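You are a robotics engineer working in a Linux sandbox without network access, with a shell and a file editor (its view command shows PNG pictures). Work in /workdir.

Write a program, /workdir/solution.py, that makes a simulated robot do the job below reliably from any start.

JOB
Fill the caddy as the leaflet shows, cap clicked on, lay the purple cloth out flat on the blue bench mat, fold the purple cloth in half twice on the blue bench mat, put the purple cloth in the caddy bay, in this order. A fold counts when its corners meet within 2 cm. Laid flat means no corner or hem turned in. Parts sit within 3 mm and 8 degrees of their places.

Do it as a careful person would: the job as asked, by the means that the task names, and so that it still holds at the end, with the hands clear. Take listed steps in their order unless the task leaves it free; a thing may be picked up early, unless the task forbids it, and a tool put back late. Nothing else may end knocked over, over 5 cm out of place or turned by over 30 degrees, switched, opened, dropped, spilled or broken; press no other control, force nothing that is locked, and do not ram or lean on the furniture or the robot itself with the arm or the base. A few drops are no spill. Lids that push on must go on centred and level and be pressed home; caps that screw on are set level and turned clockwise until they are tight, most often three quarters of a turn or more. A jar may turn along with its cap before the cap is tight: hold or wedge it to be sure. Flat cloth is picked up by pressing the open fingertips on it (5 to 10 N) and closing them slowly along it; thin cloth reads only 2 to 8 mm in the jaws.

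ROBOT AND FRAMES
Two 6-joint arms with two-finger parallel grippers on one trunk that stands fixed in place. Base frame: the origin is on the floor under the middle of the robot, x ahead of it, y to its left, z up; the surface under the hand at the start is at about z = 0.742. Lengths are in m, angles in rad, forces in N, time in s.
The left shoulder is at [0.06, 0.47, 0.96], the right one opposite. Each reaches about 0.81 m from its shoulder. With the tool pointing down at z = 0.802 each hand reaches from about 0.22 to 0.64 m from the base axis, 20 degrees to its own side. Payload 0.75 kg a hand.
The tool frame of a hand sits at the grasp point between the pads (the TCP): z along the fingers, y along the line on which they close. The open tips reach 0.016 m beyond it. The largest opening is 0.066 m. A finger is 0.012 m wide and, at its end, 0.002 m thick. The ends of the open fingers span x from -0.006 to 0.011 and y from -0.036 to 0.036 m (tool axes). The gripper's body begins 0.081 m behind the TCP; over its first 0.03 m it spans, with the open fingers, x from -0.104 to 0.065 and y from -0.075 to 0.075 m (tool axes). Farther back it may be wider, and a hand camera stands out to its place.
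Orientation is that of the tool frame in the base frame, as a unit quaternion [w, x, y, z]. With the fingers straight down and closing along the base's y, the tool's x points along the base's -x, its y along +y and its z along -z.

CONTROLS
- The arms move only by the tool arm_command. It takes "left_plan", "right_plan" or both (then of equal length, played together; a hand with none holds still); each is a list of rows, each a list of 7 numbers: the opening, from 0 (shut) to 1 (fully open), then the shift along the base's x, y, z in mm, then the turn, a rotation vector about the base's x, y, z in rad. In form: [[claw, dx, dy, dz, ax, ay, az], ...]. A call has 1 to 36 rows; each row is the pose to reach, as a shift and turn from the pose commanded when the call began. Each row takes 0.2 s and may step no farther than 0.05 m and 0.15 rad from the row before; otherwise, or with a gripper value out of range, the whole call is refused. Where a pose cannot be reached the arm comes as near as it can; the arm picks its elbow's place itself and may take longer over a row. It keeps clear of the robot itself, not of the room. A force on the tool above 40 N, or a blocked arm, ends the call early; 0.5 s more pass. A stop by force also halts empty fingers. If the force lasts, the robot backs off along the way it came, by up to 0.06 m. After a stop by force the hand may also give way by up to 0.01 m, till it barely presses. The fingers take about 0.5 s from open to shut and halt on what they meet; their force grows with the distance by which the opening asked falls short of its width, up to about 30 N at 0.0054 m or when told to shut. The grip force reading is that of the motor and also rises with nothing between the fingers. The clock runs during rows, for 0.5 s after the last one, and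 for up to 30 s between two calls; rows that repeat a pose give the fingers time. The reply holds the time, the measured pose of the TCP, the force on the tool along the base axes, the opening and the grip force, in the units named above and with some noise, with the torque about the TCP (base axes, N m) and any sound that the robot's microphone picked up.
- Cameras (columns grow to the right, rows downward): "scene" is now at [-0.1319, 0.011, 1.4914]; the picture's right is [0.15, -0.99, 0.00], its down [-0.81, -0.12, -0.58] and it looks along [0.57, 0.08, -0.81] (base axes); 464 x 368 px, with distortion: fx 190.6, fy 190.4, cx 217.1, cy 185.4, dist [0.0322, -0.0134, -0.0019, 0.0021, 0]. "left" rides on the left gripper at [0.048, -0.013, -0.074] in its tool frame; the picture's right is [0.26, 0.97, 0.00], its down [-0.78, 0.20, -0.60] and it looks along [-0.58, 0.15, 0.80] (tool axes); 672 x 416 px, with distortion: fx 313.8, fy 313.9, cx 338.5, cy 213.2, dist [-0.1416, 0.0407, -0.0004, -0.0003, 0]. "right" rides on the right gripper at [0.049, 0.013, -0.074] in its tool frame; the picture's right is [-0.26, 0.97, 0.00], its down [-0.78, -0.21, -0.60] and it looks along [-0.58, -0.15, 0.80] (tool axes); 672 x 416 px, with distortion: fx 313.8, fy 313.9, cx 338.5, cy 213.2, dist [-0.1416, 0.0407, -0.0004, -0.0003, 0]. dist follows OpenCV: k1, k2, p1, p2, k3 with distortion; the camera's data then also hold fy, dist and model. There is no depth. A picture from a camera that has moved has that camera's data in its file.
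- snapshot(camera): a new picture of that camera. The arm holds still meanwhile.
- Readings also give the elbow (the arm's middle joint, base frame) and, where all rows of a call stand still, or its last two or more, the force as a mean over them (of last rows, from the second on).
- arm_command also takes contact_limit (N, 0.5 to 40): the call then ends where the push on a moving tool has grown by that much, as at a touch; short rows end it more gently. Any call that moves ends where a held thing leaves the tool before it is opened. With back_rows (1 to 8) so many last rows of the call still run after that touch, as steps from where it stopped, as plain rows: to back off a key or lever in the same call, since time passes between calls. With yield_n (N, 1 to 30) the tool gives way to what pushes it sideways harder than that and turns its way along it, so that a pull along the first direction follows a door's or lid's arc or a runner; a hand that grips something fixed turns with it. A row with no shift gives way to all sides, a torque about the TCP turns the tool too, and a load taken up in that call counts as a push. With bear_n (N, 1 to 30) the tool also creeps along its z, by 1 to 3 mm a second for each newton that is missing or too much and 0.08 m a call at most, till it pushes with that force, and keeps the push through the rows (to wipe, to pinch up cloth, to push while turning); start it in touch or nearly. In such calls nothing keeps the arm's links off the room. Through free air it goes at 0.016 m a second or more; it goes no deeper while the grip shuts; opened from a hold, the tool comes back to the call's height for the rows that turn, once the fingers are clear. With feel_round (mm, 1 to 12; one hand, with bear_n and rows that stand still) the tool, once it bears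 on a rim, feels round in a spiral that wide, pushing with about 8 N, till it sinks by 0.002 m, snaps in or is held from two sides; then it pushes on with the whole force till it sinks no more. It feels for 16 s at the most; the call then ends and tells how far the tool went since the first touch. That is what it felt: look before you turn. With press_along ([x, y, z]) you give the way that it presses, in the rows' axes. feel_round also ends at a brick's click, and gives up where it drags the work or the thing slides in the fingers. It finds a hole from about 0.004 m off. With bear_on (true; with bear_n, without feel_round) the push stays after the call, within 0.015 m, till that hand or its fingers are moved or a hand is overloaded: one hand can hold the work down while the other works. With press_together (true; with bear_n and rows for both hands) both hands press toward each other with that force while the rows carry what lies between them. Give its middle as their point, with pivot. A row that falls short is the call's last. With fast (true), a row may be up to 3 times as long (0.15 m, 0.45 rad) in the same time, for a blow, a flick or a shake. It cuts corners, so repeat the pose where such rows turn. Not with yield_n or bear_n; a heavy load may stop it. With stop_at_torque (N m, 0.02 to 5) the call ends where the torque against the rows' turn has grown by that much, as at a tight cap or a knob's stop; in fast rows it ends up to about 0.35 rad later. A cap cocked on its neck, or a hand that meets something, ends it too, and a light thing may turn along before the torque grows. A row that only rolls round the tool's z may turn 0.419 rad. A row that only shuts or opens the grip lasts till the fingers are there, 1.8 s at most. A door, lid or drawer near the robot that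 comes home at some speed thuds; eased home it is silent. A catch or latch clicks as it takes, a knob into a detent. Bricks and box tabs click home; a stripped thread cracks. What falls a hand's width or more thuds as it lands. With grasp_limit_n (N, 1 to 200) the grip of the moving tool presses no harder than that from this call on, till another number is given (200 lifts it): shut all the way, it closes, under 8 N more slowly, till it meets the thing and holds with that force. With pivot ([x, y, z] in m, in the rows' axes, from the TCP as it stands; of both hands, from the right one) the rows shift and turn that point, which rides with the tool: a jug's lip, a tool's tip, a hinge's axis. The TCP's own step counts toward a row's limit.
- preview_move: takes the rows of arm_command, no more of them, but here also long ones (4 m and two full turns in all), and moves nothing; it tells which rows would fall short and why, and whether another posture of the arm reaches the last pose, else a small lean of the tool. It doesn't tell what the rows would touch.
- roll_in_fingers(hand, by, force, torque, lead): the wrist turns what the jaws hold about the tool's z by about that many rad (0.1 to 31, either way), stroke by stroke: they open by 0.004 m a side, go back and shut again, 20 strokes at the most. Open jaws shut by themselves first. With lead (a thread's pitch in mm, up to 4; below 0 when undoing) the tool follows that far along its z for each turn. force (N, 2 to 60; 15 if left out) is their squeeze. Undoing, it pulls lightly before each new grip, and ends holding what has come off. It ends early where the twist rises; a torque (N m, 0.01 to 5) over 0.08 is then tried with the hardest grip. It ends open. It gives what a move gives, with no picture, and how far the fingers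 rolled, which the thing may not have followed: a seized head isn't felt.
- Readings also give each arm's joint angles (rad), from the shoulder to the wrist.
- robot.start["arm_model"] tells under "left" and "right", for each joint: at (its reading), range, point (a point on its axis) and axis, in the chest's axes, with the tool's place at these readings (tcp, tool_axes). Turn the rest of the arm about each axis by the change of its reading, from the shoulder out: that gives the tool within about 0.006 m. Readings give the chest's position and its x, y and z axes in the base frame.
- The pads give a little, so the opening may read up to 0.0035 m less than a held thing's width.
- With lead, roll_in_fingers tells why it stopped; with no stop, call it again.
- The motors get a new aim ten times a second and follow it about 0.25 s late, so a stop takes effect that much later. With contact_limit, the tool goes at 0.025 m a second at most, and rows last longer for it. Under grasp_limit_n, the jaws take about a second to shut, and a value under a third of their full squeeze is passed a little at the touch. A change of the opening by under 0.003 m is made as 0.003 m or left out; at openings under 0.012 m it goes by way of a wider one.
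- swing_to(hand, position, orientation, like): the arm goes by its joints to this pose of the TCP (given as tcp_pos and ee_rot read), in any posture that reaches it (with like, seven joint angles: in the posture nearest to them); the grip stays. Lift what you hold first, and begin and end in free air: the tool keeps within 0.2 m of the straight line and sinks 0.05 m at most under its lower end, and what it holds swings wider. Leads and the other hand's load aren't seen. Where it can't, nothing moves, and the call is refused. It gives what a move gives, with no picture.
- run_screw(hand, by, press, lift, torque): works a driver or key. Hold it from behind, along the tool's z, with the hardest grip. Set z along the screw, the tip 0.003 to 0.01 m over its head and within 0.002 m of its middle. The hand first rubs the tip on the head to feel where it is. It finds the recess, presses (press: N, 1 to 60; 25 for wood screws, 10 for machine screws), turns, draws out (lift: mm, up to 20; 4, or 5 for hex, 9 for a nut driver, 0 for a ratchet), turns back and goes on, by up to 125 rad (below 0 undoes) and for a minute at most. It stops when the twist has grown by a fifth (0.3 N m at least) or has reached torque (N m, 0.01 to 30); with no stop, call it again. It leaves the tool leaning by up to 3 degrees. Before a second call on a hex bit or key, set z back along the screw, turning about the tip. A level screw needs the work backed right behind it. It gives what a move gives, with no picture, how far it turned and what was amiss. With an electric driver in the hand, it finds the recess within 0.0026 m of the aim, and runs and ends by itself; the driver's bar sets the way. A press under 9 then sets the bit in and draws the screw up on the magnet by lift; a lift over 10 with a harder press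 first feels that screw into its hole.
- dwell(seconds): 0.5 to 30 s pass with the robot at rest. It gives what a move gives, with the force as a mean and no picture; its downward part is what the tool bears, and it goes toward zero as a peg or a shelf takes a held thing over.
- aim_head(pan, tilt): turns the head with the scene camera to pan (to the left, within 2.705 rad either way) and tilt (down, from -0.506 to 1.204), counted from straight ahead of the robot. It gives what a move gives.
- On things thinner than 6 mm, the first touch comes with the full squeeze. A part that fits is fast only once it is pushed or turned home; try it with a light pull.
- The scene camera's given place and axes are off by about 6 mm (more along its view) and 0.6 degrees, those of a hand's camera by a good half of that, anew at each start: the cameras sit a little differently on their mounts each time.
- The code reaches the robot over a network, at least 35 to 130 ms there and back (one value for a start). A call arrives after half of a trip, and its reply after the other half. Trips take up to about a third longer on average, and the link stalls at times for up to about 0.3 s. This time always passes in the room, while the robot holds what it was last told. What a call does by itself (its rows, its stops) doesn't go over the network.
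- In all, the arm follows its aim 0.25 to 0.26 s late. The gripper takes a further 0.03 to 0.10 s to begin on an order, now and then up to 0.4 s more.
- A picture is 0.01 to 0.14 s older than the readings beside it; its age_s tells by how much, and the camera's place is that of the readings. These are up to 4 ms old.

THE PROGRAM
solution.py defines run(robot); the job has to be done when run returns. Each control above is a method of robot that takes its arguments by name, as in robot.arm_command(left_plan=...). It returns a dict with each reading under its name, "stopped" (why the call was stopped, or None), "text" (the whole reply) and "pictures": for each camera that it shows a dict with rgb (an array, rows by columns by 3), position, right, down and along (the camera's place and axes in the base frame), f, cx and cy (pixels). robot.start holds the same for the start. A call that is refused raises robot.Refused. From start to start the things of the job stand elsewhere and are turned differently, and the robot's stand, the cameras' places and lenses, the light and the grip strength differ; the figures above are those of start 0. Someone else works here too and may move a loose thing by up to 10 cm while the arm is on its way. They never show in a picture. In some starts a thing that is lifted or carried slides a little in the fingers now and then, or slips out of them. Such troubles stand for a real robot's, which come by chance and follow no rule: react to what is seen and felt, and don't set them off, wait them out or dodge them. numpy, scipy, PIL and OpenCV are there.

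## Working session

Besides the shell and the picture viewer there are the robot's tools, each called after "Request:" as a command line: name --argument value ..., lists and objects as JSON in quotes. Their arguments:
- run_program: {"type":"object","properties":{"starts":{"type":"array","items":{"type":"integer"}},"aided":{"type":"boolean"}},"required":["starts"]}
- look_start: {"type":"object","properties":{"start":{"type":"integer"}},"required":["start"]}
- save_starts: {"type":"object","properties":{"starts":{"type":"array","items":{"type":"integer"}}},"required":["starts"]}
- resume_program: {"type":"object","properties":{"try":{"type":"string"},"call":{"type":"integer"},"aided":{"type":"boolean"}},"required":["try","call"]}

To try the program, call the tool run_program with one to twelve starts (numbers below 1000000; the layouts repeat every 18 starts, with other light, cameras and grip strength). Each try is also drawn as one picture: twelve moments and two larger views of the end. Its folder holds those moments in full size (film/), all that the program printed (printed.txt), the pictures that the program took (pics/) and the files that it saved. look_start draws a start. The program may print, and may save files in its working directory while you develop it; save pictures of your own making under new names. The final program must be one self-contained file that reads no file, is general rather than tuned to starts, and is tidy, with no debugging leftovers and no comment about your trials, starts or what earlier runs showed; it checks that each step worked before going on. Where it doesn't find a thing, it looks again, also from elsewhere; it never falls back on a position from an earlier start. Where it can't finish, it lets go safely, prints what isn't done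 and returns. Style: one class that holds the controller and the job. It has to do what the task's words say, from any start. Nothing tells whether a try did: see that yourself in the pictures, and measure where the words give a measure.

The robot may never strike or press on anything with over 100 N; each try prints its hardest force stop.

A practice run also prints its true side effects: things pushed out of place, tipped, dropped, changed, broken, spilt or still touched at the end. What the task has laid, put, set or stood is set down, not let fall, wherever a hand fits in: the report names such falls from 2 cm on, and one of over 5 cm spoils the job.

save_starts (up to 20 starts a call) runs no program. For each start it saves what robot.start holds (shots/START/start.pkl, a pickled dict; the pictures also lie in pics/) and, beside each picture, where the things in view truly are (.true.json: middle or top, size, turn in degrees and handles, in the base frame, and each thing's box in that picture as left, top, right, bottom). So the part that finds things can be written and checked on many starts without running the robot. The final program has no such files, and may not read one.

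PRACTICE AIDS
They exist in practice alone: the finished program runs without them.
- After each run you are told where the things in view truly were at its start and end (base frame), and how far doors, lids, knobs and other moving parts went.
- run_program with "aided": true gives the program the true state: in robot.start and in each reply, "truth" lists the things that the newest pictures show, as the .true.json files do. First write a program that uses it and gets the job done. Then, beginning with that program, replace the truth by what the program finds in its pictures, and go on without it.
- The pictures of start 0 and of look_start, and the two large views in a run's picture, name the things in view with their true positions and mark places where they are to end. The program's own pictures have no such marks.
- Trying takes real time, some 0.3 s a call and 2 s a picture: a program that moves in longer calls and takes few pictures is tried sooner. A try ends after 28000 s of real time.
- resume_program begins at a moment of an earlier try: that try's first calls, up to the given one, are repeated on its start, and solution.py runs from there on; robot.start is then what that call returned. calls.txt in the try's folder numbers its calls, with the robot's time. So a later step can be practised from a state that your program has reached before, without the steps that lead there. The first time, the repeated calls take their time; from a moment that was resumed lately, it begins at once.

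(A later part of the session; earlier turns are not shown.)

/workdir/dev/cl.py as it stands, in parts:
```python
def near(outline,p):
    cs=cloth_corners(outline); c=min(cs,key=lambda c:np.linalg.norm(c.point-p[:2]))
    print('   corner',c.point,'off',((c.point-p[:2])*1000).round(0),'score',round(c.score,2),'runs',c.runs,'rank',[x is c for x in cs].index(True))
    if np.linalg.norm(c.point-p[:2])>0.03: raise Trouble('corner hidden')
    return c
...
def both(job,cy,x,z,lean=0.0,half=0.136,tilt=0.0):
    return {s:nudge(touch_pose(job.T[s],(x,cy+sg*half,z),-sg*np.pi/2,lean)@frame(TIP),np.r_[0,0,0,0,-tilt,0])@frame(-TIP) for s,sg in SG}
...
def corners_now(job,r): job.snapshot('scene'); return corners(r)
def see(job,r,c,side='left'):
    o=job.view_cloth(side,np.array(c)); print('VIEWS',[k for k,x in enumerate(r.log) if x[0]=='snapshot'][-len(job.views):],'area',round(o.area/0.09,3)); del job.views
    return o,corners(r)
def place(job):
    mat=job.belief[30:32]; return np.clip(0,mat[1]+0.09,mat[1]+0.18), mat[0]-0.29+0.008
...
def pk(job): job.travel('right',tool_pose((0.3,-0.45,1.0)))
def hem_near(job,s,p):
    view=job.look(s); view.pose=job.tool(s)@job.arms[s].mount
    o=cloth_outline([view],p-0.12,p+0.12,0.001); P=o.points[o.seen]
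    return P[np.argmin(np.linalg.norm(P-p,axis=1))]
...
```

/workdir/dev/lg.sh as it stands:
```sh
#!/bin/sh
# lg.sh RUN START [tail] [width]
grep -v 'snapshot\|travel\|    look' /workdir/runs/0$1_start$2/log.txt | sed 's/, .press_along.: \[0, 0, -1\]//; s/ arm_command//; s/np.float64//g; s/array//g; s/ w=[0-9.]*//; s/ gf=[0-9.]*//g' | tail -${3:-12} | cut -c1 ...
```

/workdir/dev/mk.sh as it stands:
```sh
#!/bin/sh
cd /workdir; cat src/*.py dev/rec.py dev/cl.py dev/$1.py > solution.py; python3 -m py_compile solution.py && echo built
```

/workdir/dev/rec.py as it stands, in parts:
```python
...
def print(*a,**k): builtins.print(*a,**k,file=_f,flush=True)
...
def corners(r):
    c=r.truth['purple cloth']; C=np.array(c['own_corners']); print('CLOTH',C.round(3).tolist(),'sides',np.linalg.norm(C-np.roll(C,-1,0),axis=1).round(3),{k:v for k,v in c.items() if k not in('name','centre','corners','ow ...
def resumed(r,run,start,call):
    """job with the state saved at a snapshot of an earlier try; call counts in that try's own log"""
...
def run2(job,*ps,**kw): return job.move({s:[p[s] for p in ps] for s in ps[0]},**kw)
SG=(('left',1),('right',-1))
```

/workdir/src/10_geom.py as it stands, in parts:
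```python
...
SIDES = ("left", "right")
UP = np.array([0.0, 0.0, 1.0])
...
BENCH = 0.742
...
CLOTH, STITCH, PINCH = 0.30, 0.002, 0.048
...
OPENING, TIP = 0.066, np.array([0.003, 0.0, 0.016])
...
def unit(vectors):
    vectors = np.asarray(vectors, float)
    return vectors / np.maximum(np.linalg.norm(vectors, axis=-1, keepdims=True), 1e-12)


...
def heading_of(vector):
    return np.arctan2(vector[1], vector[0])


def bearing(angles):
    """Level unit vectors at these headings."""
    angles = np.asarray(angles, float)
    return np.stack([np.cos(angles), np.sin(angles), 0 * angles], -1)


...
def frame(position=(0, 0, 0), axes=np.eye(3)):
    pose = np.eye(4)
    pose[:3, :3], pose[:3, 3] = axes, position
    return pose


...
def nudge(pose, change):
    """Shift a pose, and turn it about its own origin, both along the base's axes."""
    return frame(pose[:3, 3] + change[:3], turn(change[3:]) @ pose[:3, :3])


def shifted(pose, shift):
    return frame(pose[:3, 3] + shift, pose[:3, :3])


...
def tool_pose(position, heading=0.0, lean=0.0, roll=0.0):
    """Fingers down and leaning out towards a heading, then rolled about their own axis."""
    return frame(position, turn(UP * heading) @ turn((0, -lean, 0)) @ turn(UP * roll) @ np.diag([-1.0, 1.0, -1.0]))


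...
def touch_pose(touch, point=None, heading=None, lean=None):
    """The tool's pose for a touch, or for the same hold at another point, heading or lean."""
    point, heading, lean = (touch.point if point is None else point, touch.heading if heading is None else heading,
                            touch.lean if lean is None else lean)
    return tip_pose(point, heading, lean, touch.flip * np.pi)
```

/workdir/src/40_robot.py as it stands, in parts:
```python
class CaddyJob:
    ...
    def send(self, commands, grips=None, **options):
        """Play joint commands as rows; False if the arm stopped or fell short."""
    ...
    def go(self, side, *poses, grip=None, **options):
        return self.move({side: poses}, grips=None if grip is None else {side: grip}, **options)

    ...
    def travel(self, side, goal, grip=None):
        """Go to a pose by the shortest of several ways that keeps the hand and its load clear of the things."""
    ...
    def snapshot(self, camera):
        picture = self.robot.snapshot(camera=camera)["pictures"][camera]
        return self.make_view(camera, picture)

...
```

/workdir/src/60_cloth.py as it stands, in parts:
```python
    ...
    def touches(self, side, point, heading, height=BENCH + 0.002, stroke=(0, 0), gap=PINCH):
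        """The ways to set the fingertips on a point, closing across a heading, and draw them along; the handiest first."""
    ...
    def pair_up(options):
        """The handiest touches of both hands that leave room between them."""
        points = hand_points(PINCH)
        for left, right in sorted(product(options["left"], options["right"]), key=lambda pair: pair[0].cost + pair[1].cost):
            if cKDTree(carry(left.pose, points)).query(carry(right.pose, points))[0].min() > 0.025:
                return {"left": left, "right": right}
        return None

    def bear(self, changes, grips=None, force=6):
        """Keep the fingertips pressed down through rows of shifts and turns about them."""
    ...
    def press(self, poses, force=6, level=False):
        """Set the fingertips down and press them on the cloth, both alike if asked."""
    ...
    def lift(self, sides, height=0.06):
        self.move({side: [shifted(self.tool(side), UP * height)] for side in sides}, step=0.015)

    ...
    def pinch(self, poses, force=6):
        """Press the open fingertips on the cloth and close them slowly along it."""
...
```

```bash
cd /workdir; dev/lg.sh 26 1 19 200; cd dev; python3 c4.py 26 1
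```

```text
CLOTH [[0.225, 0.138, 0.743], [0.243, -0.146, 0.745], [0.493, -0.147, 0.751], [0.49, 0.144, 0.743]] sides [0.285 0.25  0.291 0.265] {'top_z': 0.77, 'lies_open': 0.86}
   slide [(([0.25 , 0.123, 0.744]), 0.0, 0, (-0.5)), (([ 0.268, -0.131,  0.744]), 0.0, 0, (-0.4))]
  #1 t=140.1 l n=7 p=[0.2568, 0.1226, 0.8296] F=[2.6, -3.4, -2.0] gap=0.0  
  #2 t=143.2 r n=12 p=[0.2743, -0.1382, 0.8147] F=[-1.8, -2.9, 1.1] gap=0.0  
  #3 t=145.3 l n=7 p=[0.2552, 0.1247, 0.7662] F=[-1.9, 2.8, 0.7] gap=0.0 r n=7 p=[0.2749, -0.1327, 0.767] F=[-2.6, -2.2, 1.6] gap=0.0  
  #4 t=147.2 l n=6 p=[0.2558, 0.1244, 0.7622] F=[-3.2, 4.3, 8.6] gap=0.0 r n=6 p=[0.275, -0.1324, 0.7616] F=[-3.2, -4.8, 9.7] gap=0.0 {'bear_n': 5} 
    pressed [([-2.1,  1.9,  0.4,  0.8,  8.9,  5.5]), ([-0.3,  0.4,  0.9, -2.5,  8. ,  1. ])]
  #5 t=150.3 l n=12 p=[0.2191, 0.1281, 0.7625] F=[5.2, -1.8, 7.1] gap=0.0 r n=12 p=[0.2222, -0.1351, 0.7618] F=[5.5, 0.9, 6.9] gap=0.0 {'bear_n': 5} 
  #6 t=152.4 l n=7 p=[0.219, 0.1267, 0.8276] F=[-0.1, 0.1, -1.9] gap=0.0 r n=7 p=[0.2222, -0.1342, 0.824] F=[0.4, 0.1, -2.5] gap=0.0  
  #7 t=155.5 r n=12 p=[0.2977, -0.4466, 1.0046] F=[0.5, -0.8, -2.3] gap=0.0  
  #8 t=159.3 l n=15 p=[0.2824, 0.0748, 0.9952] F=[-2.4, 5.7, -2.1] gap=0.066  
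  #10 t=163.4 l n=12 p=[0.2544, -0.0082, 0.9753] F=[-1.7, 2.2, -0.4] gap=0.066  
VIEWS [9, 11] area 0.966
CLOTH [[0.188, 0.141, 0.743], [0.189, -0.145, 0.745], [0.482, -0.156, 0.743], [0.486, 0.138, 0.743]] sides [0.286 0.293 0.294 0.298] {'top_z': 0.748, 'lies_open': 1.0}
1 [[9, 11]]
```

View /workdir/pics/a.png

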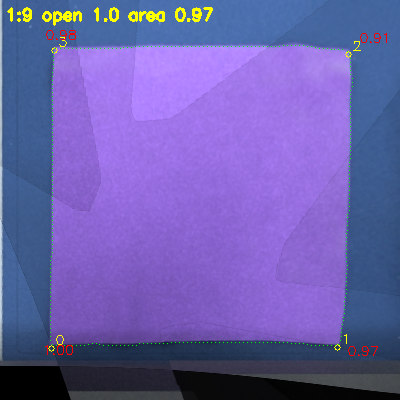

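```bash
cd /workdir; cat >> dev/cl.py <<'E'
def mism(C):
    d=lambda i,j: round(float(np.linalg.norm(C[i]-C[j])*1000))
    print('MISMATCH 01',d(0,1),'23',d(2,3),'03',d(0,3),'12',d(1,2),'02',d(0,2),'13',d(1,3))
def release(job,sides,w=0.4): job.send({s:[job.arms[s].command]*3 for s in sides},{s:np.array([1,2,3])/3*w for s in sides})
def fold1(job,r,o,C,cy,xs=0.28,tilt=-0.3,h=0.015):
    P=np.array([near(o,c).point for c in C]); mid={'left':(P[0]+P[3])/2,'right':(P[1]+P[2])/2}
    u=unit(mid['left']-mid['right'])
    T=job.pair_up({s:job.touches(s,mid[s]-sg*u*0.014,heading_of(-sg*u)) for s,sg in SG}); job.T=T
    print('   pair',[(t.point,round(t.heading,2),t.flip,round(t.lean,1)) for t in T.values()])
    for s in SIDES[::-1]: job.travel(s,shifted(T[s].pose,UP*0.07),grip=PINCH/OPENING)
    job.pinch({s:T[s].pose for s in SIDES})
    for s in SIDES: job.snapshot(s)
    half=np.linalg.norm(T['left'].point-T['right'].point)/2
    run2(job,both(job,cy,T['left'].point[0],BENCH+0.16,0.1,half),both(job,cy,xs,BENCH+0.16,0.1,half),step=0.02); mism(corners_now(job,r))
    for s in SIDES: job.snapshot(s)
    run2(job,both(job,cy,xs+0.02,BENCH+0.125,0.1,half),both(job,cy,xs+0.12,BENCH+0.04,0.1,half,tilt),both(job,cy,xs+0.16,BENCH+h,0.1,half,tilt),step=0.015); mism(corners_now(job,r))
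    release(job,SIDES); job.lift(SIDES,0.07)
E
cat > dev/e14.py <<'E'
def main(r):
    job=resumed(r,26,1,11); cy,x0=place(job)
    o,C=see(job,r,(x0+0.15,cy))
    fold1(job,r,o,C,cy); pk(job)
    o,C=see(job,r,(0.38,cy)); mism(C)
E
dev/mk.sh e14
```

```text
built
```

Request:
resume_program --try "026_start1" --call 76 --aided true

```text
start 1: the program ran to its end; ended at 217 s after 25 calls; force stops 0; side effects: none; picture: runs/027_start1/film.png
truly, at the start (base frame, m): screen cleaner bottle middle [0.648, -0.327, 0.791], turned -80.0 degrees; swab tube middle [0.531, -0.343, 0.784], turned -100.0 degrees; dust brush middle [0.499, -0.453, 0.793], turned -108.0 degrees; spray cap middle [0.611, -0.434, 0.756], turned 99.0 degrees; purple cloth middle [0.441, 0.315, 0.755], its own corners [[0.45, 0.382, 0.748], [0.411, 0.316, 0.741], [0.44, 0.197, 0.741], [0.53, 0.372, 0.741]], 24% lying open; blue bench mat top [0.455, -0.15, 0.742], turned -90.0 degrees; caddy bay top [0.301, -0.335, 0.746], turned -90.0 degrees; cleaning caddy middle [0.335, -0.335, 0.757], turned -90.0 degrees; slim battery middle [0.53, -0.665, 0.756], turned -90.0 degrees
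truly, at the end (base frame, m): screen cleaner bottle middle [0.648, -0.327, 0.791], turned -80.0 degrees; swab tube middle [0.531, -0.343, 0.784], turned -100.0 degrees; dust brush middle [0.499, -0.453, 0.793], turned -108.0 degrees; spray cap middle [0.611, -0.434, 0.756], turned 99.0 degrees; purple cloth middle [0.369, -0.004, 0.744], its own corners [[0.296, 0.147, 0.744], [0.301, -0.146, 0.746], [0.312, -0.156, 0.743], [0.299, 0.141, 0.743]], 50% lying open; blue bench mat top [0.455, -0.15, 0.742], turned -90.0 degrees; caddy bay top [0.301, -0.335, 0.746], turned -90.0 degrees; cleaning caddy middle [0.335, -0.335, 0.757], turned -90.0 degrees; slim battery middle [0.53, -0.665, 0.756], turned -90.0 degrees; back cover middle [0.385, -0.755, 0.748], turned -95.0 degrees
```

```bash
cd /workdir; dev/lg.sh 27 1 26 200 | grep -v '^  #.* n=[0-9]* p=[^{]*$'; grep snapshot runs/027_start1/log.txt | tr -d "{}'" | awk '{print $1,$4}' | tr '\n' ' '; cd dev; python3 c4.py 27 1
```

```text
   corner [ 0.1912 -0.1478] off [ 2. -3.] score 0.96 runs [0.084 0.182] rank 2
   corner [ 0.4859 -0.1581] off [ 4. -2.] score 0.91 runs [0.07 0.16] rank 3
   corner [0.4887 0.1382] off [3. 0.] score 0.98 runs [0.298 0.258] rank 1
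   pair [(([0.3399, 0.126 , 0.744 ]), (-1.58), 0, (0.1)), (([ 0.3386, -0.139 ,  0.744 ]), (1.57), 0, (0.1))]
  #8 t=182.7 l n=6 p=[0.3373, 0.1285, 0.7619] F=[-1.2, 6.2, 13.5] gap=0.0481 r n=6 p=[0.337, -0.1403, 0.7607] F=[-2.5, -4.4, 13.7] gap=0.0475 {'bear_n': 6} 
    pressed [([ 0.5,  3. , -2.5,  1.8, -1.9, -7.8]), ([-0.3,  0. , -1.2,  3.9,  4.1,  0.4])]
  #9 t=191.8 l n=12 p=[0.3351, 0.1258, 0.762] F=[-0.4, -1.0, 7.6] gap=0.0023 r n=12 p=[0.3358, -0.1378, 0.7612] F=[0.8, 0.1, 8.7] gap=0.0043 {'bear_n': 6} 
    pinched [(([-1.8,  0.2, -2.3, -5.5, -3.7, -7.9]), 0.0023), (([-1.5,  2.5, -0.7,  9.7, -1.6,  5.8]), 0.0043)]
CLOTH [[0.264, 0.148, 0.771], [0.255, -0.138, 0.772], [0.271, -0.153, 0.776], [0.276, 0.142, 0.772]] sides [0.286 0.022 0.295 0.013] {'top_z': 0.919, 'lies_open': 0.1}
MISMATCH 01 286 23 295 03 13 12 22 02 301 13 281
CLOTH [[0.296, 0.147, 0.744], [0.301, -0.146, 0.746], [0.312, -0.156, 0.743], [0.299, 0.141, 0.743]] sides [0.293 0.015 0.297 0.007] {'top_z': 0.767, 'lies_open': 0.5}
MISMATCH 01 293 23 297 03 7 12 15 02 303 13 287
VIEWS [23, 25] area 0.508
CLOTH [[0.296, 0.147, 0.744], [0.301, -0.146, 0.746], [0.312, -0.156, 0.743], [0.299, 0.141, 0.743]] sides [0.293 0.015 0.297 0.007] {'top_z': 0.758, 'lies_open': 0.5}
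MISMATCH 01 293 23 297 03 7 12 15 02 303 13 287
#2 left #4 left #11 left #12 right #14 scene #15 left #16 right #18 scene #23 left #25 left 1 [[2, 4], [23, 25]]
```

```bash
cd /workdir; cp pics/a.png pics/b.png; python3 dev/view.py 27:1 15,16,23,25 2 1200
```

```text
(no output)
```

View /workdir/pics/a.png

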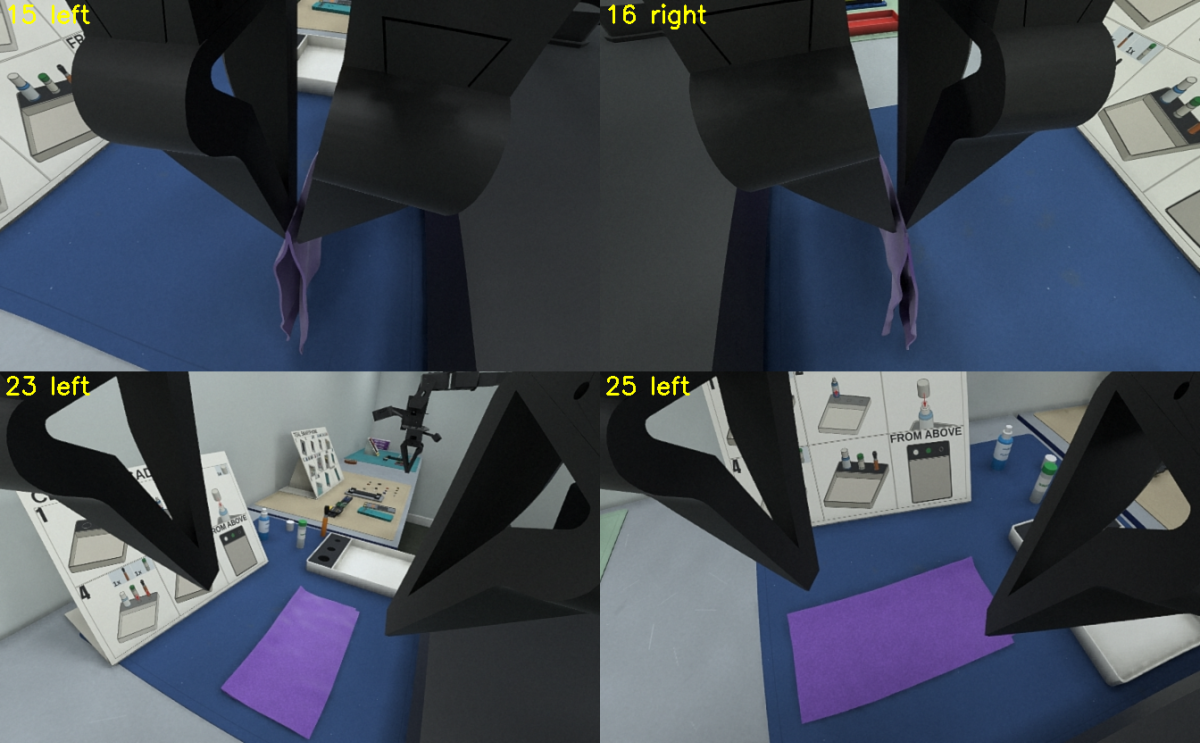

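```bash
cd /workdir; cat >> dev/cl.py <<'E'
def rect(o):
    (c,(w,h),a)=cv2.minAreaRect(o.points.astype(np.float32)); a=np.radians(a)+(np.pi/2 if h>w else 0)
    u=bearing(a)[:2]; u=u*np.sign(u[1]); print('   rect',np.round(c,4),round(max(w,h),3),round(min(w,h),3),u); return np.array(c),u
def one(T,p,h,lean,tilt): return nudge(touch_pose(T,p,h,lean)@frame(TIP),np.r_[0,0,0,tilt*bearing(h)])@frame(-TIP)
def fold2(job,r,o,off=0.0,force=6,s='right',tilt=0.3,h=0.015):
    c,u=rect(o); v=np.array([u[1],-u[0]])
    T=job.touches(s,c+off*v,heading_of(v))[0]; job.T2=T; print('   T',T.point,round(T.heading,2),T.flip,round(T.lean,1))
    job.travel(s,shifted(T.pose,UP*0.07),grip=PINCH/OPENING)
    job.pinch({s:T.pose},force); job.snapshot(s)
    x,y=T.point[:2]; P=lambda dy,z,t=0.0: one(T,(x,y+dy,BENCH+z),0.0,T.lean,t)
    job.go(s,P(0,0.16),P(0.08,0.16),step=0.02); mism(corners_now(job,r)); job.snapshot(s)
    job.go(s,P(0.06,0.125),P(-0.04,0.04,tilt),P(-0.08,h,tilt),step=0.015); mism(corners_now(job,r))
    release(job,[s]); job.lift([s],0.07)
def pl(job): job.travel('left',tool_pose((0.3,0.45,1.0)))
E
cat > dev/e14.py <<'E'
def main(r):
    job=resumed(r,27,1,25); cy,x0=place(job); pl(job)
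    o,C=see(job,r,(0.38,cy),'right')
    fold2(job,r,o)
    o,C=see(job,r,(0.38,cy),'right'); mism(C)
E
dev/mk.sh e14; cat > dev/sh.sh <<'E'
#!/bin/sh
# sh.sh RUN START [tail]: the log without plain moves
/workdir/dev/lg.sh $1 $2 999 ${4:-200} | grep -v '^  #[0-9]* t=[0-9.]* [lr] n=[0-9]* p=[^{]*gap=[0-9.]* *$' | grep -v '^    pressed\|^VIEWS\|bear_n.: [0-9]*} *$' | tail -${3:-20}
grep snapshot /workdir/runs/0$1_start$2/log.txt | tr -d "{}'#" | awk '{print $1 substr($4,1,1)}' | tr '\n' ' '; echo
E
chmod +x dev/sh.sh
```

```text
built
```

Request:
resume_program --try "027_start1" --call 101 --aided true

```text
start 1: the program ran to its end; ended at 263 s after 23 calls; force stops 0; side effects: none; picture: runs/028_start1/film.png
truly, at the start (base frame, m): screen cleaner bottle middle [0.648, -0.327, 0.791], turned -80.0 degrees; swab tube middle [0.531, -0.343, 0.784], turned -100.0 degrees; dust brush middle [0.499, -0.453, 0.793], turned -108.0 degrees; spray cap middle [0.611, -0.434, 0.756], turned 99.0 degrees; purple cloth middle [0.441, 0.315, 0.755], its own corners [[0.45, 0.382, 0.748], [0.411, 0.316, 0.741], [0.44, 0.197, 0.741], [0.53, 0.372, 0.741]], 24% lying open; blue bench mat top [0.455, -0.15, 0.742], turned -90.0 degrees; caddy bay top [0.301, -0.335, 0.746], turned -90.0 degrees; cleaning caddy middle [0.335, -0.335, 0.757], turned -90.0 degrees; slim battery middle [0.53, -0.665, 0.756], turned -90.0 degrees
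truly, at the end (base frame, m): screen cleaner bottle middle [0.648, -0.327, 0.791], turned -80.0 degrees; swab tube middle [0.531, -0.343, 0.784], turned -100.0 degrees; dust brush middle [0.499, -0.453, 0.793], turned -108.0 degrees; spray cap middle [0.611, -0.434, 0.756], turned 99.0 degrees; purple cloth middle [0.374, -0.005, 0.756], its own corners [[0.286, 0.04, 0.743], [0.31, 0.007, 0.743], [0.452, -0.069, 0.743], [0.371, 0.136, 0.748]], 30% lying open; blue bench mat top [0.455, -0.15, 0.742], turned -90.0 degrees; caddy bay top [0.301, -0.335, 0.746], turned -90.0 degrees; red scrap tray middle [0.38, 0.57, 0.754], turned -90.0 degrees; cleaning caddy middle [0.335, -0.335, 0.757], turned -90.0 degrees; grey bumper middle [0.314, 0.795, 0.771], turned -90.0 degrees; phone bezel middle [0.38, 0.795, 0.77], turned -90.0 degrees; cracked display middle [0.38, 0.795, 0.768], turned -90.0 degrees; rugged phone body middle [0.38, 0.795, 0.763], turned -90.0 degrees; leaflet middle [0.69, -0.021, 0.875], turned -98.0 degrees; orange bumper middle [0.446, 0.795, 0.771], turned -90.0 degrees
```

```bash
cd /workdir; dev/sh.sh 28 1
```

```text
CLOTH [[0.296, 0.147, 0.744], [0.301, -0.146, 0.746], [0.312, -0.156, 0.743], [0.299, 0.141, 0.743]] sides [0.293 0.015 0.297 0.007] {'top_z': 0.758, 'lies_open': 0.5}
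   rect [ 0.3753 -0.0032] 0.307 0.157 [-0.006  1.   ]
   T [ 0.3753 -0.0032  0.744 ] 0.01 0 0.1
    pinched [(([  2.9,   2.7,  -1.3,   2.5, -11.2,   3.2]), 0.002)]
CLOTH [[0.296, 0.062, 0.743], [0.3, 0.022, 0.745], [0.452, -0.069, 0.743], [0.342, 0.141, 0.743]] sides [0.04  0.177 0.237 0.091] {'top_z': 0.892, 'lies_open': 0.27}
MISMATCH 01 40 23 237 03 91 12 177 02 204 13 126
CLOTH [[0.286, 0.04, 0.743], [0.31, 0.007, 0.743], [0.452, -0.069, 0.743], [0.372, 0.136, 0.748]] sides [0.041 0.161 0.22  0.129] {'top_z': 0.799, 'lies_open': 0.28}
MISMATCH 01 41 23 220 03 129 12 161 02 199 13 143
CLOTH [[0.286, 0.04, 0.743], [0.31, 0.007, 0.743], [0.452, -0.069, 0.743], [0.371, 0.136, 0.748]] sides [0.041 0.161 0.22  0.128] {'top_z': 0.795, 'lies_open': 0.3}
MISMATCH 01 41 23 220 03 128 12 161 02 199 13 143
3r 5r 12r 14s 15r 17s 21r 23r 
```

```bash
cd /workdir; cat >> dev/cl.py <<'E'
def ptest(job,r,s,p,h,force,lift=0.10):
    T=job.touches(s,np.array(p),h)[0]
    job.travel(s,shifted(T.pose,UP*0.07),grip=PINCH/OPENING)
    job.pinch({s:T.pose},force); job.snapshot(s)
    job.lift([s],lift); job.snapshot(s); mism(corners(r)); return T
E
cat > dev/e15.py <<'E'
def main(r):
    job=resumed(r,28,1,5)
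    ptest(job,r,'right',(0.305,-0.003),0.0,14)
E
dev/mk.sh e15
```

```text
built
```

Request:
resume_program --try "028_start1" --call 106 --aided true

```text
start 1: the program ran to its end; ended at 248 s after 8 calls; force stops 0; side effects: cc cloth is still touched; picture: runs/029_start1/film.png
truly, at the start (base frame, m): screen cleaner bottle middle [0.648, -0.327, 0.791], turned -80.0 degrees; swab tube middle [0.531, -0.343, 0.784], turned -100.0 degrees; dust brush middle [0.499, -0.453, 0.793], turned -108.0 degrees; spray cap middle [0.611, -0.434, 0.756], turned 99.0 degrees; purple cloth middle [0.441, 0.315, 0.755], its own corners [[0.45, 0.382, 0.748], [0.411, 0.316, 0.741], [0.44, 0.197, 0.741], [0.53, 0.372, 0.741]], 24% lying open; blue bench mat top [0.455, -0.15, 0.742], turned -90.0 degrees; caddy bay top [0.301, -0.335, 0.746], turned -90.0 degrees; cleaning caddy middle [0.335, -0.335, 0.757], turned -90.0 degrees; slim battery middle [0.53, -0.665, 0.756], turned -90.0 degrees
truly, at the end (base frame, m): screen cleaner bottle middle [0.648, -0.327, 0.791], turned -80.0 degrees; swab tube middle [0.531, -0.343, 0.784], turned -100.0 degrees; dust brush middle [0.499, -0.453, 0.793], turned -108.0 degrees; spray cap middle [0.611, -0.434, 0.756], turned 99.0 degrees; purple cloth middle [0.354, -0.001, 0.766], its own corners [[0.254, 0.048, 0.743], [0.264, -0.031, 0.746], [0.306, -0.149, 0.743], [0.299, 0.14, 0.743]], 44% lying open; blue bench mat top [0.455, -0.15, 0.742], turned -90.0 degrees; caddy bay top [0.301, -0.335, 0.746], turned -90.0 degrees; red scrap tray middle [0.38, 0.57, 0.754], turned -90.0 degrees; cleaning caddy middle [0.335, -0.335, 0.757], turned -90.0 degrees; leaflet middle [0.69, -0.021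, 0.875], turned -98.0 degrees; grey bumper middle [0.314, 0.795, 0.771], turned -90.0 degrees; phone bezel middle [0.38, 0.795, 0.77], turned -90.0 degrees; cracked display middle [0.38, 0.795, 0.768], turned -90.0 degrees; rugged phone body middle [0.38, 0.795, 0.763], turned -90.0 degrees; orange bumper middle [0.446, 0.795, 0.771], turned -90.0 degrees
```

```bash
cd /workdir; dev/sh.sh 29 1; sed -i 's/(0.305,-0.003),0.0,14/(0.440,-0.003),0.0,8/' dev/e15.py; dev/mk.sh e15
```

```text
    pinched [(([ 0.7,  4.6, -2. , 23. , -7.2,  4.2]), 0.0031)]
CLOTH [[0.254, 0.048, 0.743], [0.264, -0.031, 0.746], [0.306, -0.149, 0.743], [0.299, 0.14, 0.743]] sides [0.08  0.125 0.289 0.102] {'top_z': 0.866, 'lies_open': 0.44}
MISMATCH 01 80 23 289 03 102 12 125 02 204 13 175
6r 8r 
built
```

Request:
resume_program --try "028_start1" --call 106 --aided true

```text
start 1: the program ran to its end; ended at 249 s after 9 calls; force stops 0; side effects: cc cloth is still touched; picture: runs/030_start1/film.png
truly, at the start (base frame, m): screen cleaner bottle middle [0.648, -0.327, 0.791], turned -80.0 degrees; swab tube middle [0.531, -0.343, 0.784], turned -100.0 degrees; dust brush middle [0.499, -0.453, 0.793], turned -108.0 degrees; spray cap middle [0.611, -0.434, 0.756], turned 99.0 degrees; purple cloth middle [0.441, 0.315, 0.755], its own corners [[0.45, 0.382, 0.748], [0.411, 0.316, 0.741], [0.44, 0.197, 0.741], [0.53, 0.372, 0.741]], 24% lying open; blue bench mat top [0.455, -0.15, 0.742], turned -90.0 degrees; caddy bay top [0.301, -0.335, 0.746], turned -90.0 degrees; cleaning caddy middle [0.335, -0.335, 0.757], turned -90.0 degrees; slim battery middle [0.53, -0.665, 0.756], turned -90.0 degrees
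truly, at the end (base frame, m): screen cleaner bottle middle [0.648, -0.327, 0.791], turned -80.0 degrees; swab tube middle [0.531, -0.343, 0.784], turned -100.0 degrees; spray cap middle [0.611, -0.434, 0.756], turned 99.0 degrees; purple cloth middle [0.406, -0.009, 0.781], its own corners [[0.367, 0.101, 0.745], [0.361, -0.113, 0.745], [0.369, -0.127, 0.743], [0.363, 0.104, 0.743]], 30% lying open; blue bench mat top [0.455, -0.15, 0.742], turned -90.0 degrees; caddy bay top [0.301, -0.335, 0.746], turned -90.0 degrees; leaflet middle [0.69, -0.021, 0.875], turned -98.0 degrees; red scrap tray middle [0.38, 0.57, 0.754], turned -90.0 degrees; cleaning caddy middle [0.335, -0.335, 0.757], turned -90.0 degrees; grey bumper middle [0.314, 0.795, 0.771], turned -90.0 degrees; phone bezel middle [0.38, 0.795, 0.77], turned -90.0 degrees; cracked display middle [0.38, 0.795, 0.768], turned -90.0 degrees; rugged phone body middle [0.38, 0.795, 0.763], turned -90.0 degrees; orange bumper middle [0.446, 0.795, 0.771], turned -90.0 degrees
```

```bash
cd /workdir; dev/sh.sh 30 1
```

```text
    pinched [(([ 4.4,  0.9, -2.3, -2.4, -9.4, -8.5]), 0.0084)]
CLOTH [[0.367, 0.101, 0.745], [0.361, -0.113, 0.745], [0.369, -0.127, 0.743], [0.362, 0.104, 0.743]] sides [0.214 0.016 0.231 0.006] {'top_z': 0.864, 'lies_open': 0.3}
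MISMATCH 01 214 23 231 03 6 12 16 02 228 13 217
7r 9r 
```

```bash
cd /workdir; cat > dev/e15.py <<'E'
def main(r):
    job=resumed(r,30,1,9); s='right'
    T=SimpleNamespace(flip=0,lean=0.1,heading=0.0,point=None)
    P=lambda x,y,z,t=0.0,lean=0.1: one(T,(x,y,BENCH+z),0.0,lean,t)
    job.travel('left',tool_pose((0.36,0.26,0.86),-np.pi/2,0.55),grip=1.0); job.snapshot('left')
    job.go(s,P(0.42,0,0.17),step=0.015); job.snapshot('left'); mism(corners(r))
    job.go(s,P(0.40,0,0.23),step=0.015); job.snapshot('left'); job.snapshot(s); mism(corners(r)); pl(job)
    job.go(s,P(0.38,0.09,0.23,0,0.3),P(0.38,0.07,0.18,0,0.3),P(0.38,-0.08,0.04,0.3),P(0.38,-0.12,0.015,0.3),step=0.015)
    release(job,[s]); job.lift([s],0.07)
    o,C=see(job,r,(0.38,0),'right'); mism(C)
E
dev/mk.sh e15
```

```text
built
```

Request:
resume_program --try "030_start1" --call 115 --aided true

```text
start 1: the program ran to its end; ended at 282 s after 16 calls; force stops 0; side effects: none; picture: runs/031_start1/film.png
truly, at the start (base frame, m): screen cleaner bottle middle [0.648, -0.327, 0.791], turned -80.0 degrees; swab tube middle [0.531, -0.343, 0.784], turned -100.0 degrees; dust brush middle [0.499, -0.453, 0.793], turned -108.0 degrees; spray cap middle [0.611, -0.434, 0.756], turned 99.0 degrees; purple cloth middle [0.441, 0.315, 0.755], its own corners [[0.45, 0.382, 0.748], [0.411, 0.316, 0.741], [0.44, 0.197, 0.741], [0.53, 0.372, 0.741]], 24% lying open; blue bench mat top [0.455, -0.15, 0.742], turned -90.0 degrees; caddy bay top [0.301, -0.335, 0.746], turned -90.0 degrees; cleaning caddy middle [0.335, -0.335, 0.757], turned -90.0 degrees; slim battery middle [0.53, -0.665, 0.756], turned -90.0 degrees
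truly, at the end (base frame, m): screen cleaner bottle middle [0.648, -0.327, 0.791], turned -80.0 degrees; spray cap middle [0.611, -0.434, 0.756], turned 99.0 degrees; purple cloth middle [0.308, -0.013, 0.78], its own corners [[0.359, 0.02, 0.745], [0.313, -0.022, 0.743], [0.368, 0.002, 0.755], [0.393, 0.01, 0.747]], 17% lying open; blue bench mat top [0.455, -0.15, 0.742], turned -90.0 degrees; caddy bay top [0.301, -0.335, 0.746], turned -90.0 degrees; red scrap tray middle [0.38, 0.57, 0.754], turned -90.0 degrees; cleaning caddy middle [0.335, -0.335, 0.757], turned -90.0 degrees; leaflet middle [0.69, -0.021, 0.875], turned -98.0 degrees; grey bumper middle [0.314, 0.795, 0.771], turned -90.0 degrees; phone bezel middle [0.38, 0.795, 0.77], turned -90.0 degrees; cracked display middle [0.38, 0.795, 0.768], turned -90.0 degrees; rugged phone body middle [0.38, 0.795, 0.763], turned -90.0 degrees; orange bumper middle [0.446, 0.795, 0.771], turned -90.0 degrees
```

```bash
cd /workdir; dev/sh.sh 31 1;  python3 dev/view.py 31:1 all 3 1500
```

```text
CLOTH [[0.393, 0.018, 0.751], [0.398, -0.03, 0.751], [0.418, -0.058, 0.743], [0.419, 0.033, 0.743]] sides [0.048 0.035 0.091 0.031] {'top_z': 0.929, 'lies_open': 0.15}
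MISMATCH 01 48 23 91 03 31 12 35 02 80 13 67
  #5 t=256.5 r n=7 p=[0.4173, -0.0033, 0.9463] F=[-2.3, -2.9, -0.4] gap=0.0079  right hand out of reach, approached as far as the arm can: row 2 (row 2: the arm is stretched; short by 0.013 m and 0.0 
CLOTH [[0.392, 0.02, 0.765], [0.395, -0.021, 0.763], [0.423, -0.04, 0.743], [0.42, 0.021, 0.743]] sides [0.041 0.039 0.061 0.036] {'top_z': 0.944, 'lies_open': 0.15}
MISMATCH 01 41 23 61 03 36 12 39 02 71 13 53
  #12 t=274.2 r n=7 p=[0.3351, -0.0318, 0.9635] F=[-0.4, 0.3, 0.5] gap=0.0262  right hand out of reach, approached as far as the arm can: row 4 (row 4: joint 5 at its end (1 is at the shoulder); short
CLOTH [[0.359, 0.02, 0.745], [0.313, -0.022, 0.743], [0.368, 0.002, 0.755], [0.393, 0.01, 0.747]] sides [0.062 0.061 0.027 0.035] {'top_z': 0.862, 'lies_open': 0.17}
MISMATCH 01 62 23 27 03 35 12 61 02 22 13 86
2l 4l 6l 7r 14r 16r 
```

View /workdir/pics/a.png

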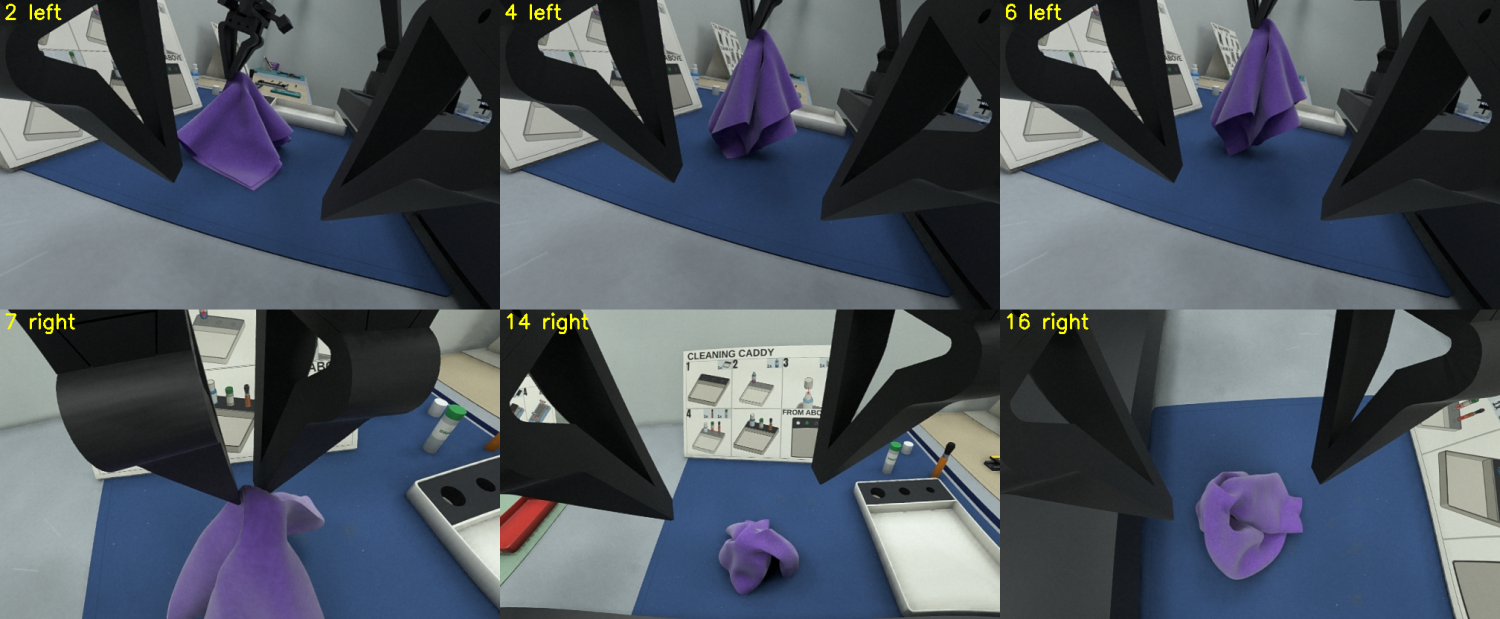

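```bash
cd /workdir; cat > dev/e15.py <<'E'
def main(r):
    job=resumed(r,28,1,5); pk(job); s='left'
    hem=hem_x=0.303; y=-0.003
    O={'left':job.touches('left',np.array([hem+0.004,y]),0.0,stroke=(0.025,0)),'right':job.touches('right',np.array([0.440,y]),0.0)}
    T=job.pair_up(O); print('   pair',[(t.point,round(t.heading,2),t.flip,round(t.lean,1),round(t.cost,2)) for t in T.values()]); job.T=T
    job.travel(s,shifted(T[s].pose,UP*0.05),grip=PINCH/OPENING); job.snapshot(s)
    job.press({s:shifted(T[s].pose,(0.004,0,0))},6,level=True)
    job.bear({s:np.outer(np.linspace(0,1,6)[1:],[0.028,0,0,0,0,0])},force=5); job.snapshot(s)
    job.lift([s],0.03); job.go(s,shifted(T[s].pose,UP*0.02)); job.snapshot(s); mism(corners(r))
    job.travel('right',shifted(T['right'].pose,UP*0.07),grip=PINCH/OPENING); job.snapshot('right')
    job.pinch({h:T[h].pose for h in SIDES})
    for h in SIDES: job.snapshot(h)
    job.lift(SIDES,0.125); job.snapshot('scene'); mism(corners(r))
    for h in SIDES: job.snapshot(h)
E
dev/mk.sh e15
```

```text
built
```

Request:
resume_program --try "028_start1" --call 106 --aided true

```text
start 1: the program ran to its end; ended at 260 s after 22 calls; force stops 0; side effects: cc cloth is still touched; picture: runs/032_start1/film.png
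truly, at the start (base frame, m): screen cleaner bottle middle [0.648, -0.327, 0.791], turned -80.0 degrees; swab tube middle [0.531, -0.343, 0.784], turned -100.0 degrees; dust brush middle [0.499, -0.453, 0.793], turned -108.0 degrees; spray cap middle [0.611, -0.434, 0.756], turned 99.0 degrees; purple cloth middle [0.441, 0.315, 0.755], its own corners [[0.45, 0.382, 0.748], [0.411, 0.316, 0.741], [0.44, 0.197, 0.741], [0.53, 0.372, 0.741]], 24% lying open; blue bench mat top [0.455, -0.15, 0.742], turned -90.0 degrees; caddy bay top [0.301, -0.335, 0.746], turned -90.0 degrees; cleaning caddy middle [0.335, -0.335, 0.757], turned -90.0 degrees; slim battery middle [0.53, -0.665, 0.756], turned -90.0 degrees
truly, at the end (base frame, m): screen cleaner bottle middle [0.648, -0.327, 0.791], turned -80.0 degrees; swab tube middle [0.531, -0.343, 0.784], turned -100.0 degrees; spray cap middle [0.611, -0.434, 0.756], turned 99.0 degrees; purple cloth middle [0.418, 0.0, 0.802], its own corners [[0.376, 0.061, 0.745], [0.376, -0.07, 0.744], [0.388, -0.083, 0.743], [0.37, 0.064, 0.743]], 18% lying open; blue bench mat top [0.455, -0.15, 0.742], turned -90.0 degrees; caddy bay top [0.301, -0.335, 0.746], turned -90.0 degrees; leaflet middle [0.69, -0.021, 0.875], turned -98.0 degrees; cleaning caddy middle [0.335, -0.335, 0.757], turned -90.0 degrees
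```

```bash
cd /workdir; dev/sh.sh 32 1;  python3 dev/view.py 32:1 all 3 1500
```

```text
   pair [(([ 0.307, -0.003,  0.744]), 0.0, 0, (0.6), (0.78)), (([ 0.44 , -0.003,  0.744]), 0.0, 0, (0.2), (0.25))]
CLOTH [[0.295, 0.137, 0.744], [0.307, -0.144, 0.746], [0.312, -0.155, 0.743], [0.297, 0.133, 0.743]] sides [0.281 0.012 0.288 0.005] {'top_z': 0.754, 'lies_open': 0.51}
MISMATCH 01 281 23 288 03 5 12 12 02 292 13 277
    pinched [(([-1.9,  1.5,  0.8, -1.4, -5.2, -0.1]), 0.0), (([  1.3,   0.1,  -2.1,   5.3, -11.6,   3.6]), 0.0064)]
CLOTH [[0.376, 0.06, 0.745], [0.377, -0.07, 0.744], [0.388, -0.083, 0.743], [0.37, 0.064, 0.743]] sides [0.13  0.017 0.148 0.007] {'top_z': 0.896, 'lies_open': 0.18}
MISMATCH 01 130 23 148 03 7 12 17 02 144 13 134
3l 7l 10l 12r 17l 18r 20s 21l 22r 
```

View /workdir/pics/a.png

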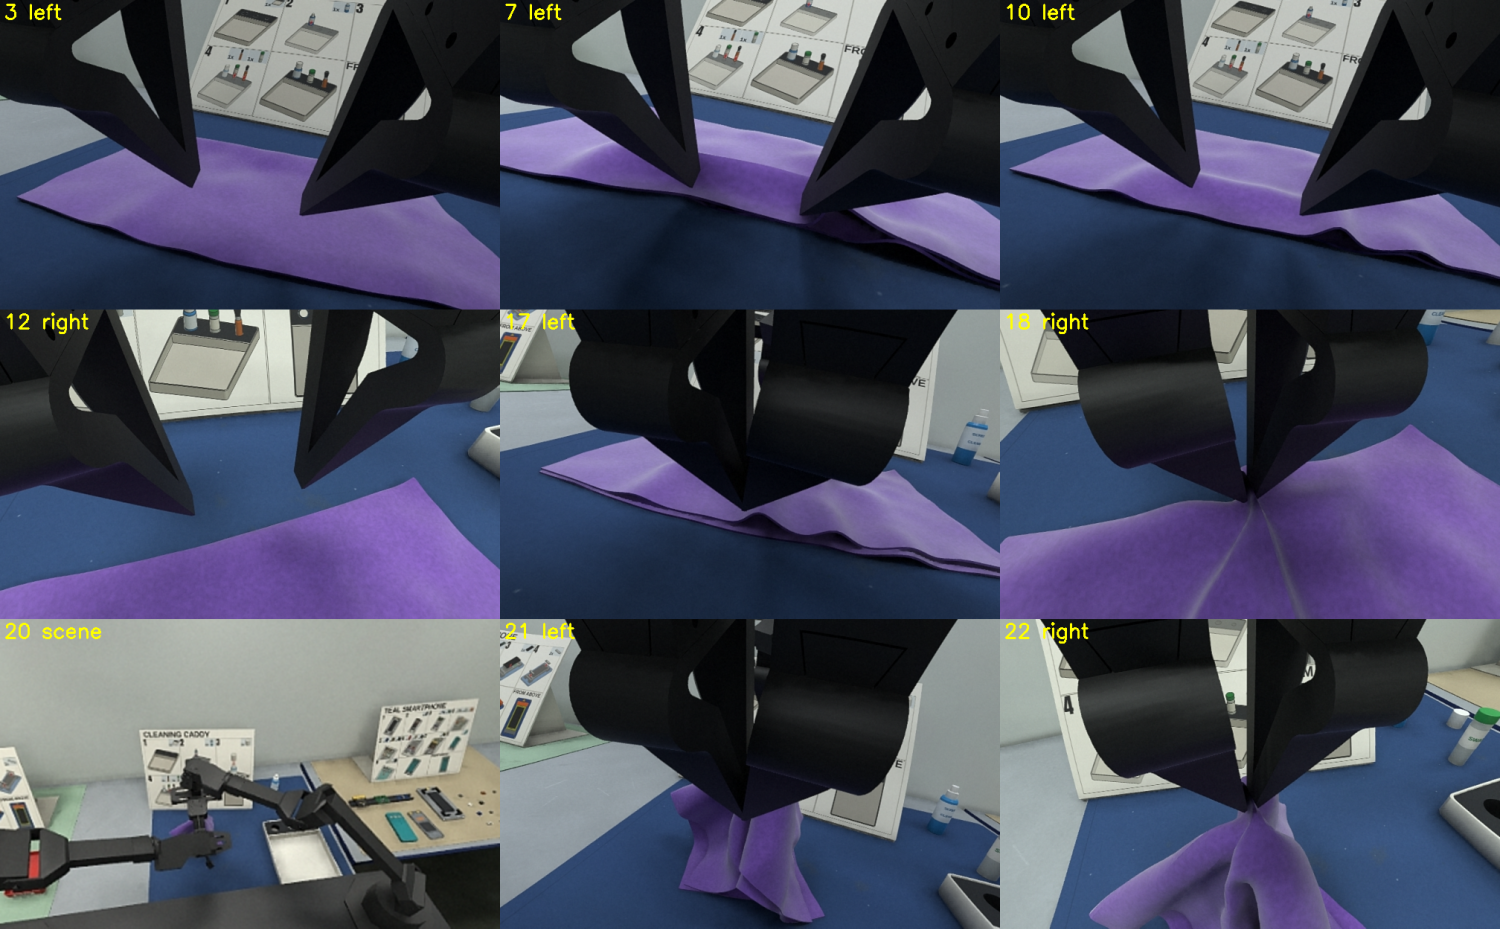

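```bash
cd /workdir; cat > dev/e15.py <<'E'
def main(r):
    job=resumed(r,28,1,5); pk(job); s='left'
    hem=hem_x=0.300; y=-0.003
    O={'left':job.touches('left',np.array([hem+0.010,y]),0.0,stroke=(0.025,0)),'right':job.touches('right',np.array([0.440,y]),0.0)}
    T=job.pair_up(O); print('   pair',[(t.point,round(t.heading,2),t.flip,round(t.lean,1),round(t.cost,2)) for t in T.values()]); job.T=T
    job.travel(s,shifted(T[s].pose,UP*0.05),grip=PINCH/OPENING)
    job.press({s:shifted(T[s].pose,(0.02,0,0))},5,level=True); job.snapshot(s)
    job.bear({s:np.outer(np.linspace(0,1,7)[1:],[0.035,0,0,0,0,0])},force=5); job.snapshot(s)
    job.lift([s],0.04); job.go(s,shifted(T[s].pose,UP*0.03)); q=hem_near(job,s,np.array([hem,y])); print('hem',q); mism(corners(r))
    job.travel('right',shifted(T['right'].pose,UP*0.07),grip=PINCH/OPENING)
    job.pinch({'left':touch_pose(T[s],np.r_[q+(0.012,0),BENCH+0.002]),'right':T['right'].pose})
    for h in SIDES: job.snapshot(h)
    job.lift(SIDES,0.125); mism(corners(r))
    job.snapshot(s)
E
dev/mk.sh e15
```

```text
built
```

Request:
resume_program --try "028_start1" --call 106 --aided true

```text
start 1: the program ran to its end; ended at 262 s after 19 calls; force stops 0; side effects: cc cloth is still touched; picture: runs/033_start1/film.png
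truly, at the start (base frame, m): screen cleaner bottle middle [0.648, -0.327, 0.791], turned -80.0 degrees; swab tube middle [0.531, -0.343, 0.784], turned -100.0 degrees; dust brush middle [0.499, -0.453, 0.793], turned -108.0 degrees; spray cap middle [0.611, -0.434, 0.756], turned 99.0 degrees; purple cloth middle [0.441, 0.315, 0.755], its own corners [[0.45, 0.382, 0.748], [0.411, 0.316, 0.741], [0.44, 0.197, 0.741], [0.53, 0.372, 0.741]], 24% lying open; blue bench mat top [0.455, -0.15, 0.742], turned -90.0 degrees; caddy bay top [0.301, -0.335, 0.746], turned -90.0 degrees; cleaning caddy middle [0.335, -0.335, 0.757], turned -90.0 degrees; slim battery middle [0.53, -0.665, 0.756], turned -90.0 degrees
truly, at the end (base frame, m): screen cleaner bottle middle [0.648, -0.327, 0.791], turned -80.0 degrees; swab tube middle [0.531, -0.343, 0.784], turned -100.0 degrees; spray cap middle [0.611, -0.434, 0.756], turned 99.0 degrees; purple cloth middle [0.384, -0.007, 0.818], its own corners [[0.308, 0.004, 0.755], [0.323, -0.037, 0.757], [0.314, -0.004, 0.752], [0.318, 0.006, 0.745]], 11% lying open; blue bench mat top [0.455, -0.15, 0.742], turned -90.0 degrees; caddy bay top [0.301, -0.335, 0.746], turned -90.0 degrees; leaflet middle [0.69, -0.021, 0.875], turned -98.0 degrees; cleaning caddy middle [0.335, -0.335, 0.757], turned -90.0 degrees
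```

```bash
cd /workdir; dev/sh.sh 33 1;  python3 dev/view.py 33:1 all 3 1500
```

```text
   pair [(([ 0.31 , -0.003,  0.744]), 0.0, 0, (0.6), (0.78)), (([ 0.44 , -0.003,  0.744]), 0.0, 0, (0.2), (0.25))]
hem [ 0.3196 -0.0079]
CLOTH [[0.297, 0.128, 0.745], [0.308, -0.142, 0.746], [0.311, -0.154, 0.743], [0.301, 0.128, 0.743]] sides [0.27  0.013 0.282 0.004] {'top_z': 0.763, 'lies_open': 0.48}
MISMATCH 01 270 23 282 03 4 12 13 02 282 13 270
    pinched [(([  0.4,  -5.5,   2.5, -13.8, -12.2, -20.5]), 0.0027), (([  0.5,   1. ,  -2.1,   7. , -18.6,   0.3]), 0.004)]
CLOTH [[0.308, 0.004, 0.755], [0.323, -0.038, 0.757], [0.314, -0.001, 0.752], [0.317, 0.005, 0.745]] sides [0.045 0.038 0.01  0.013] {'top_z': 0.898, 'lies_open': 0.11}
MISMATCH 01 45 23 10 03 13 12 38 02 8 13 45
5l 7l 10l 16l 17r 19l 
```

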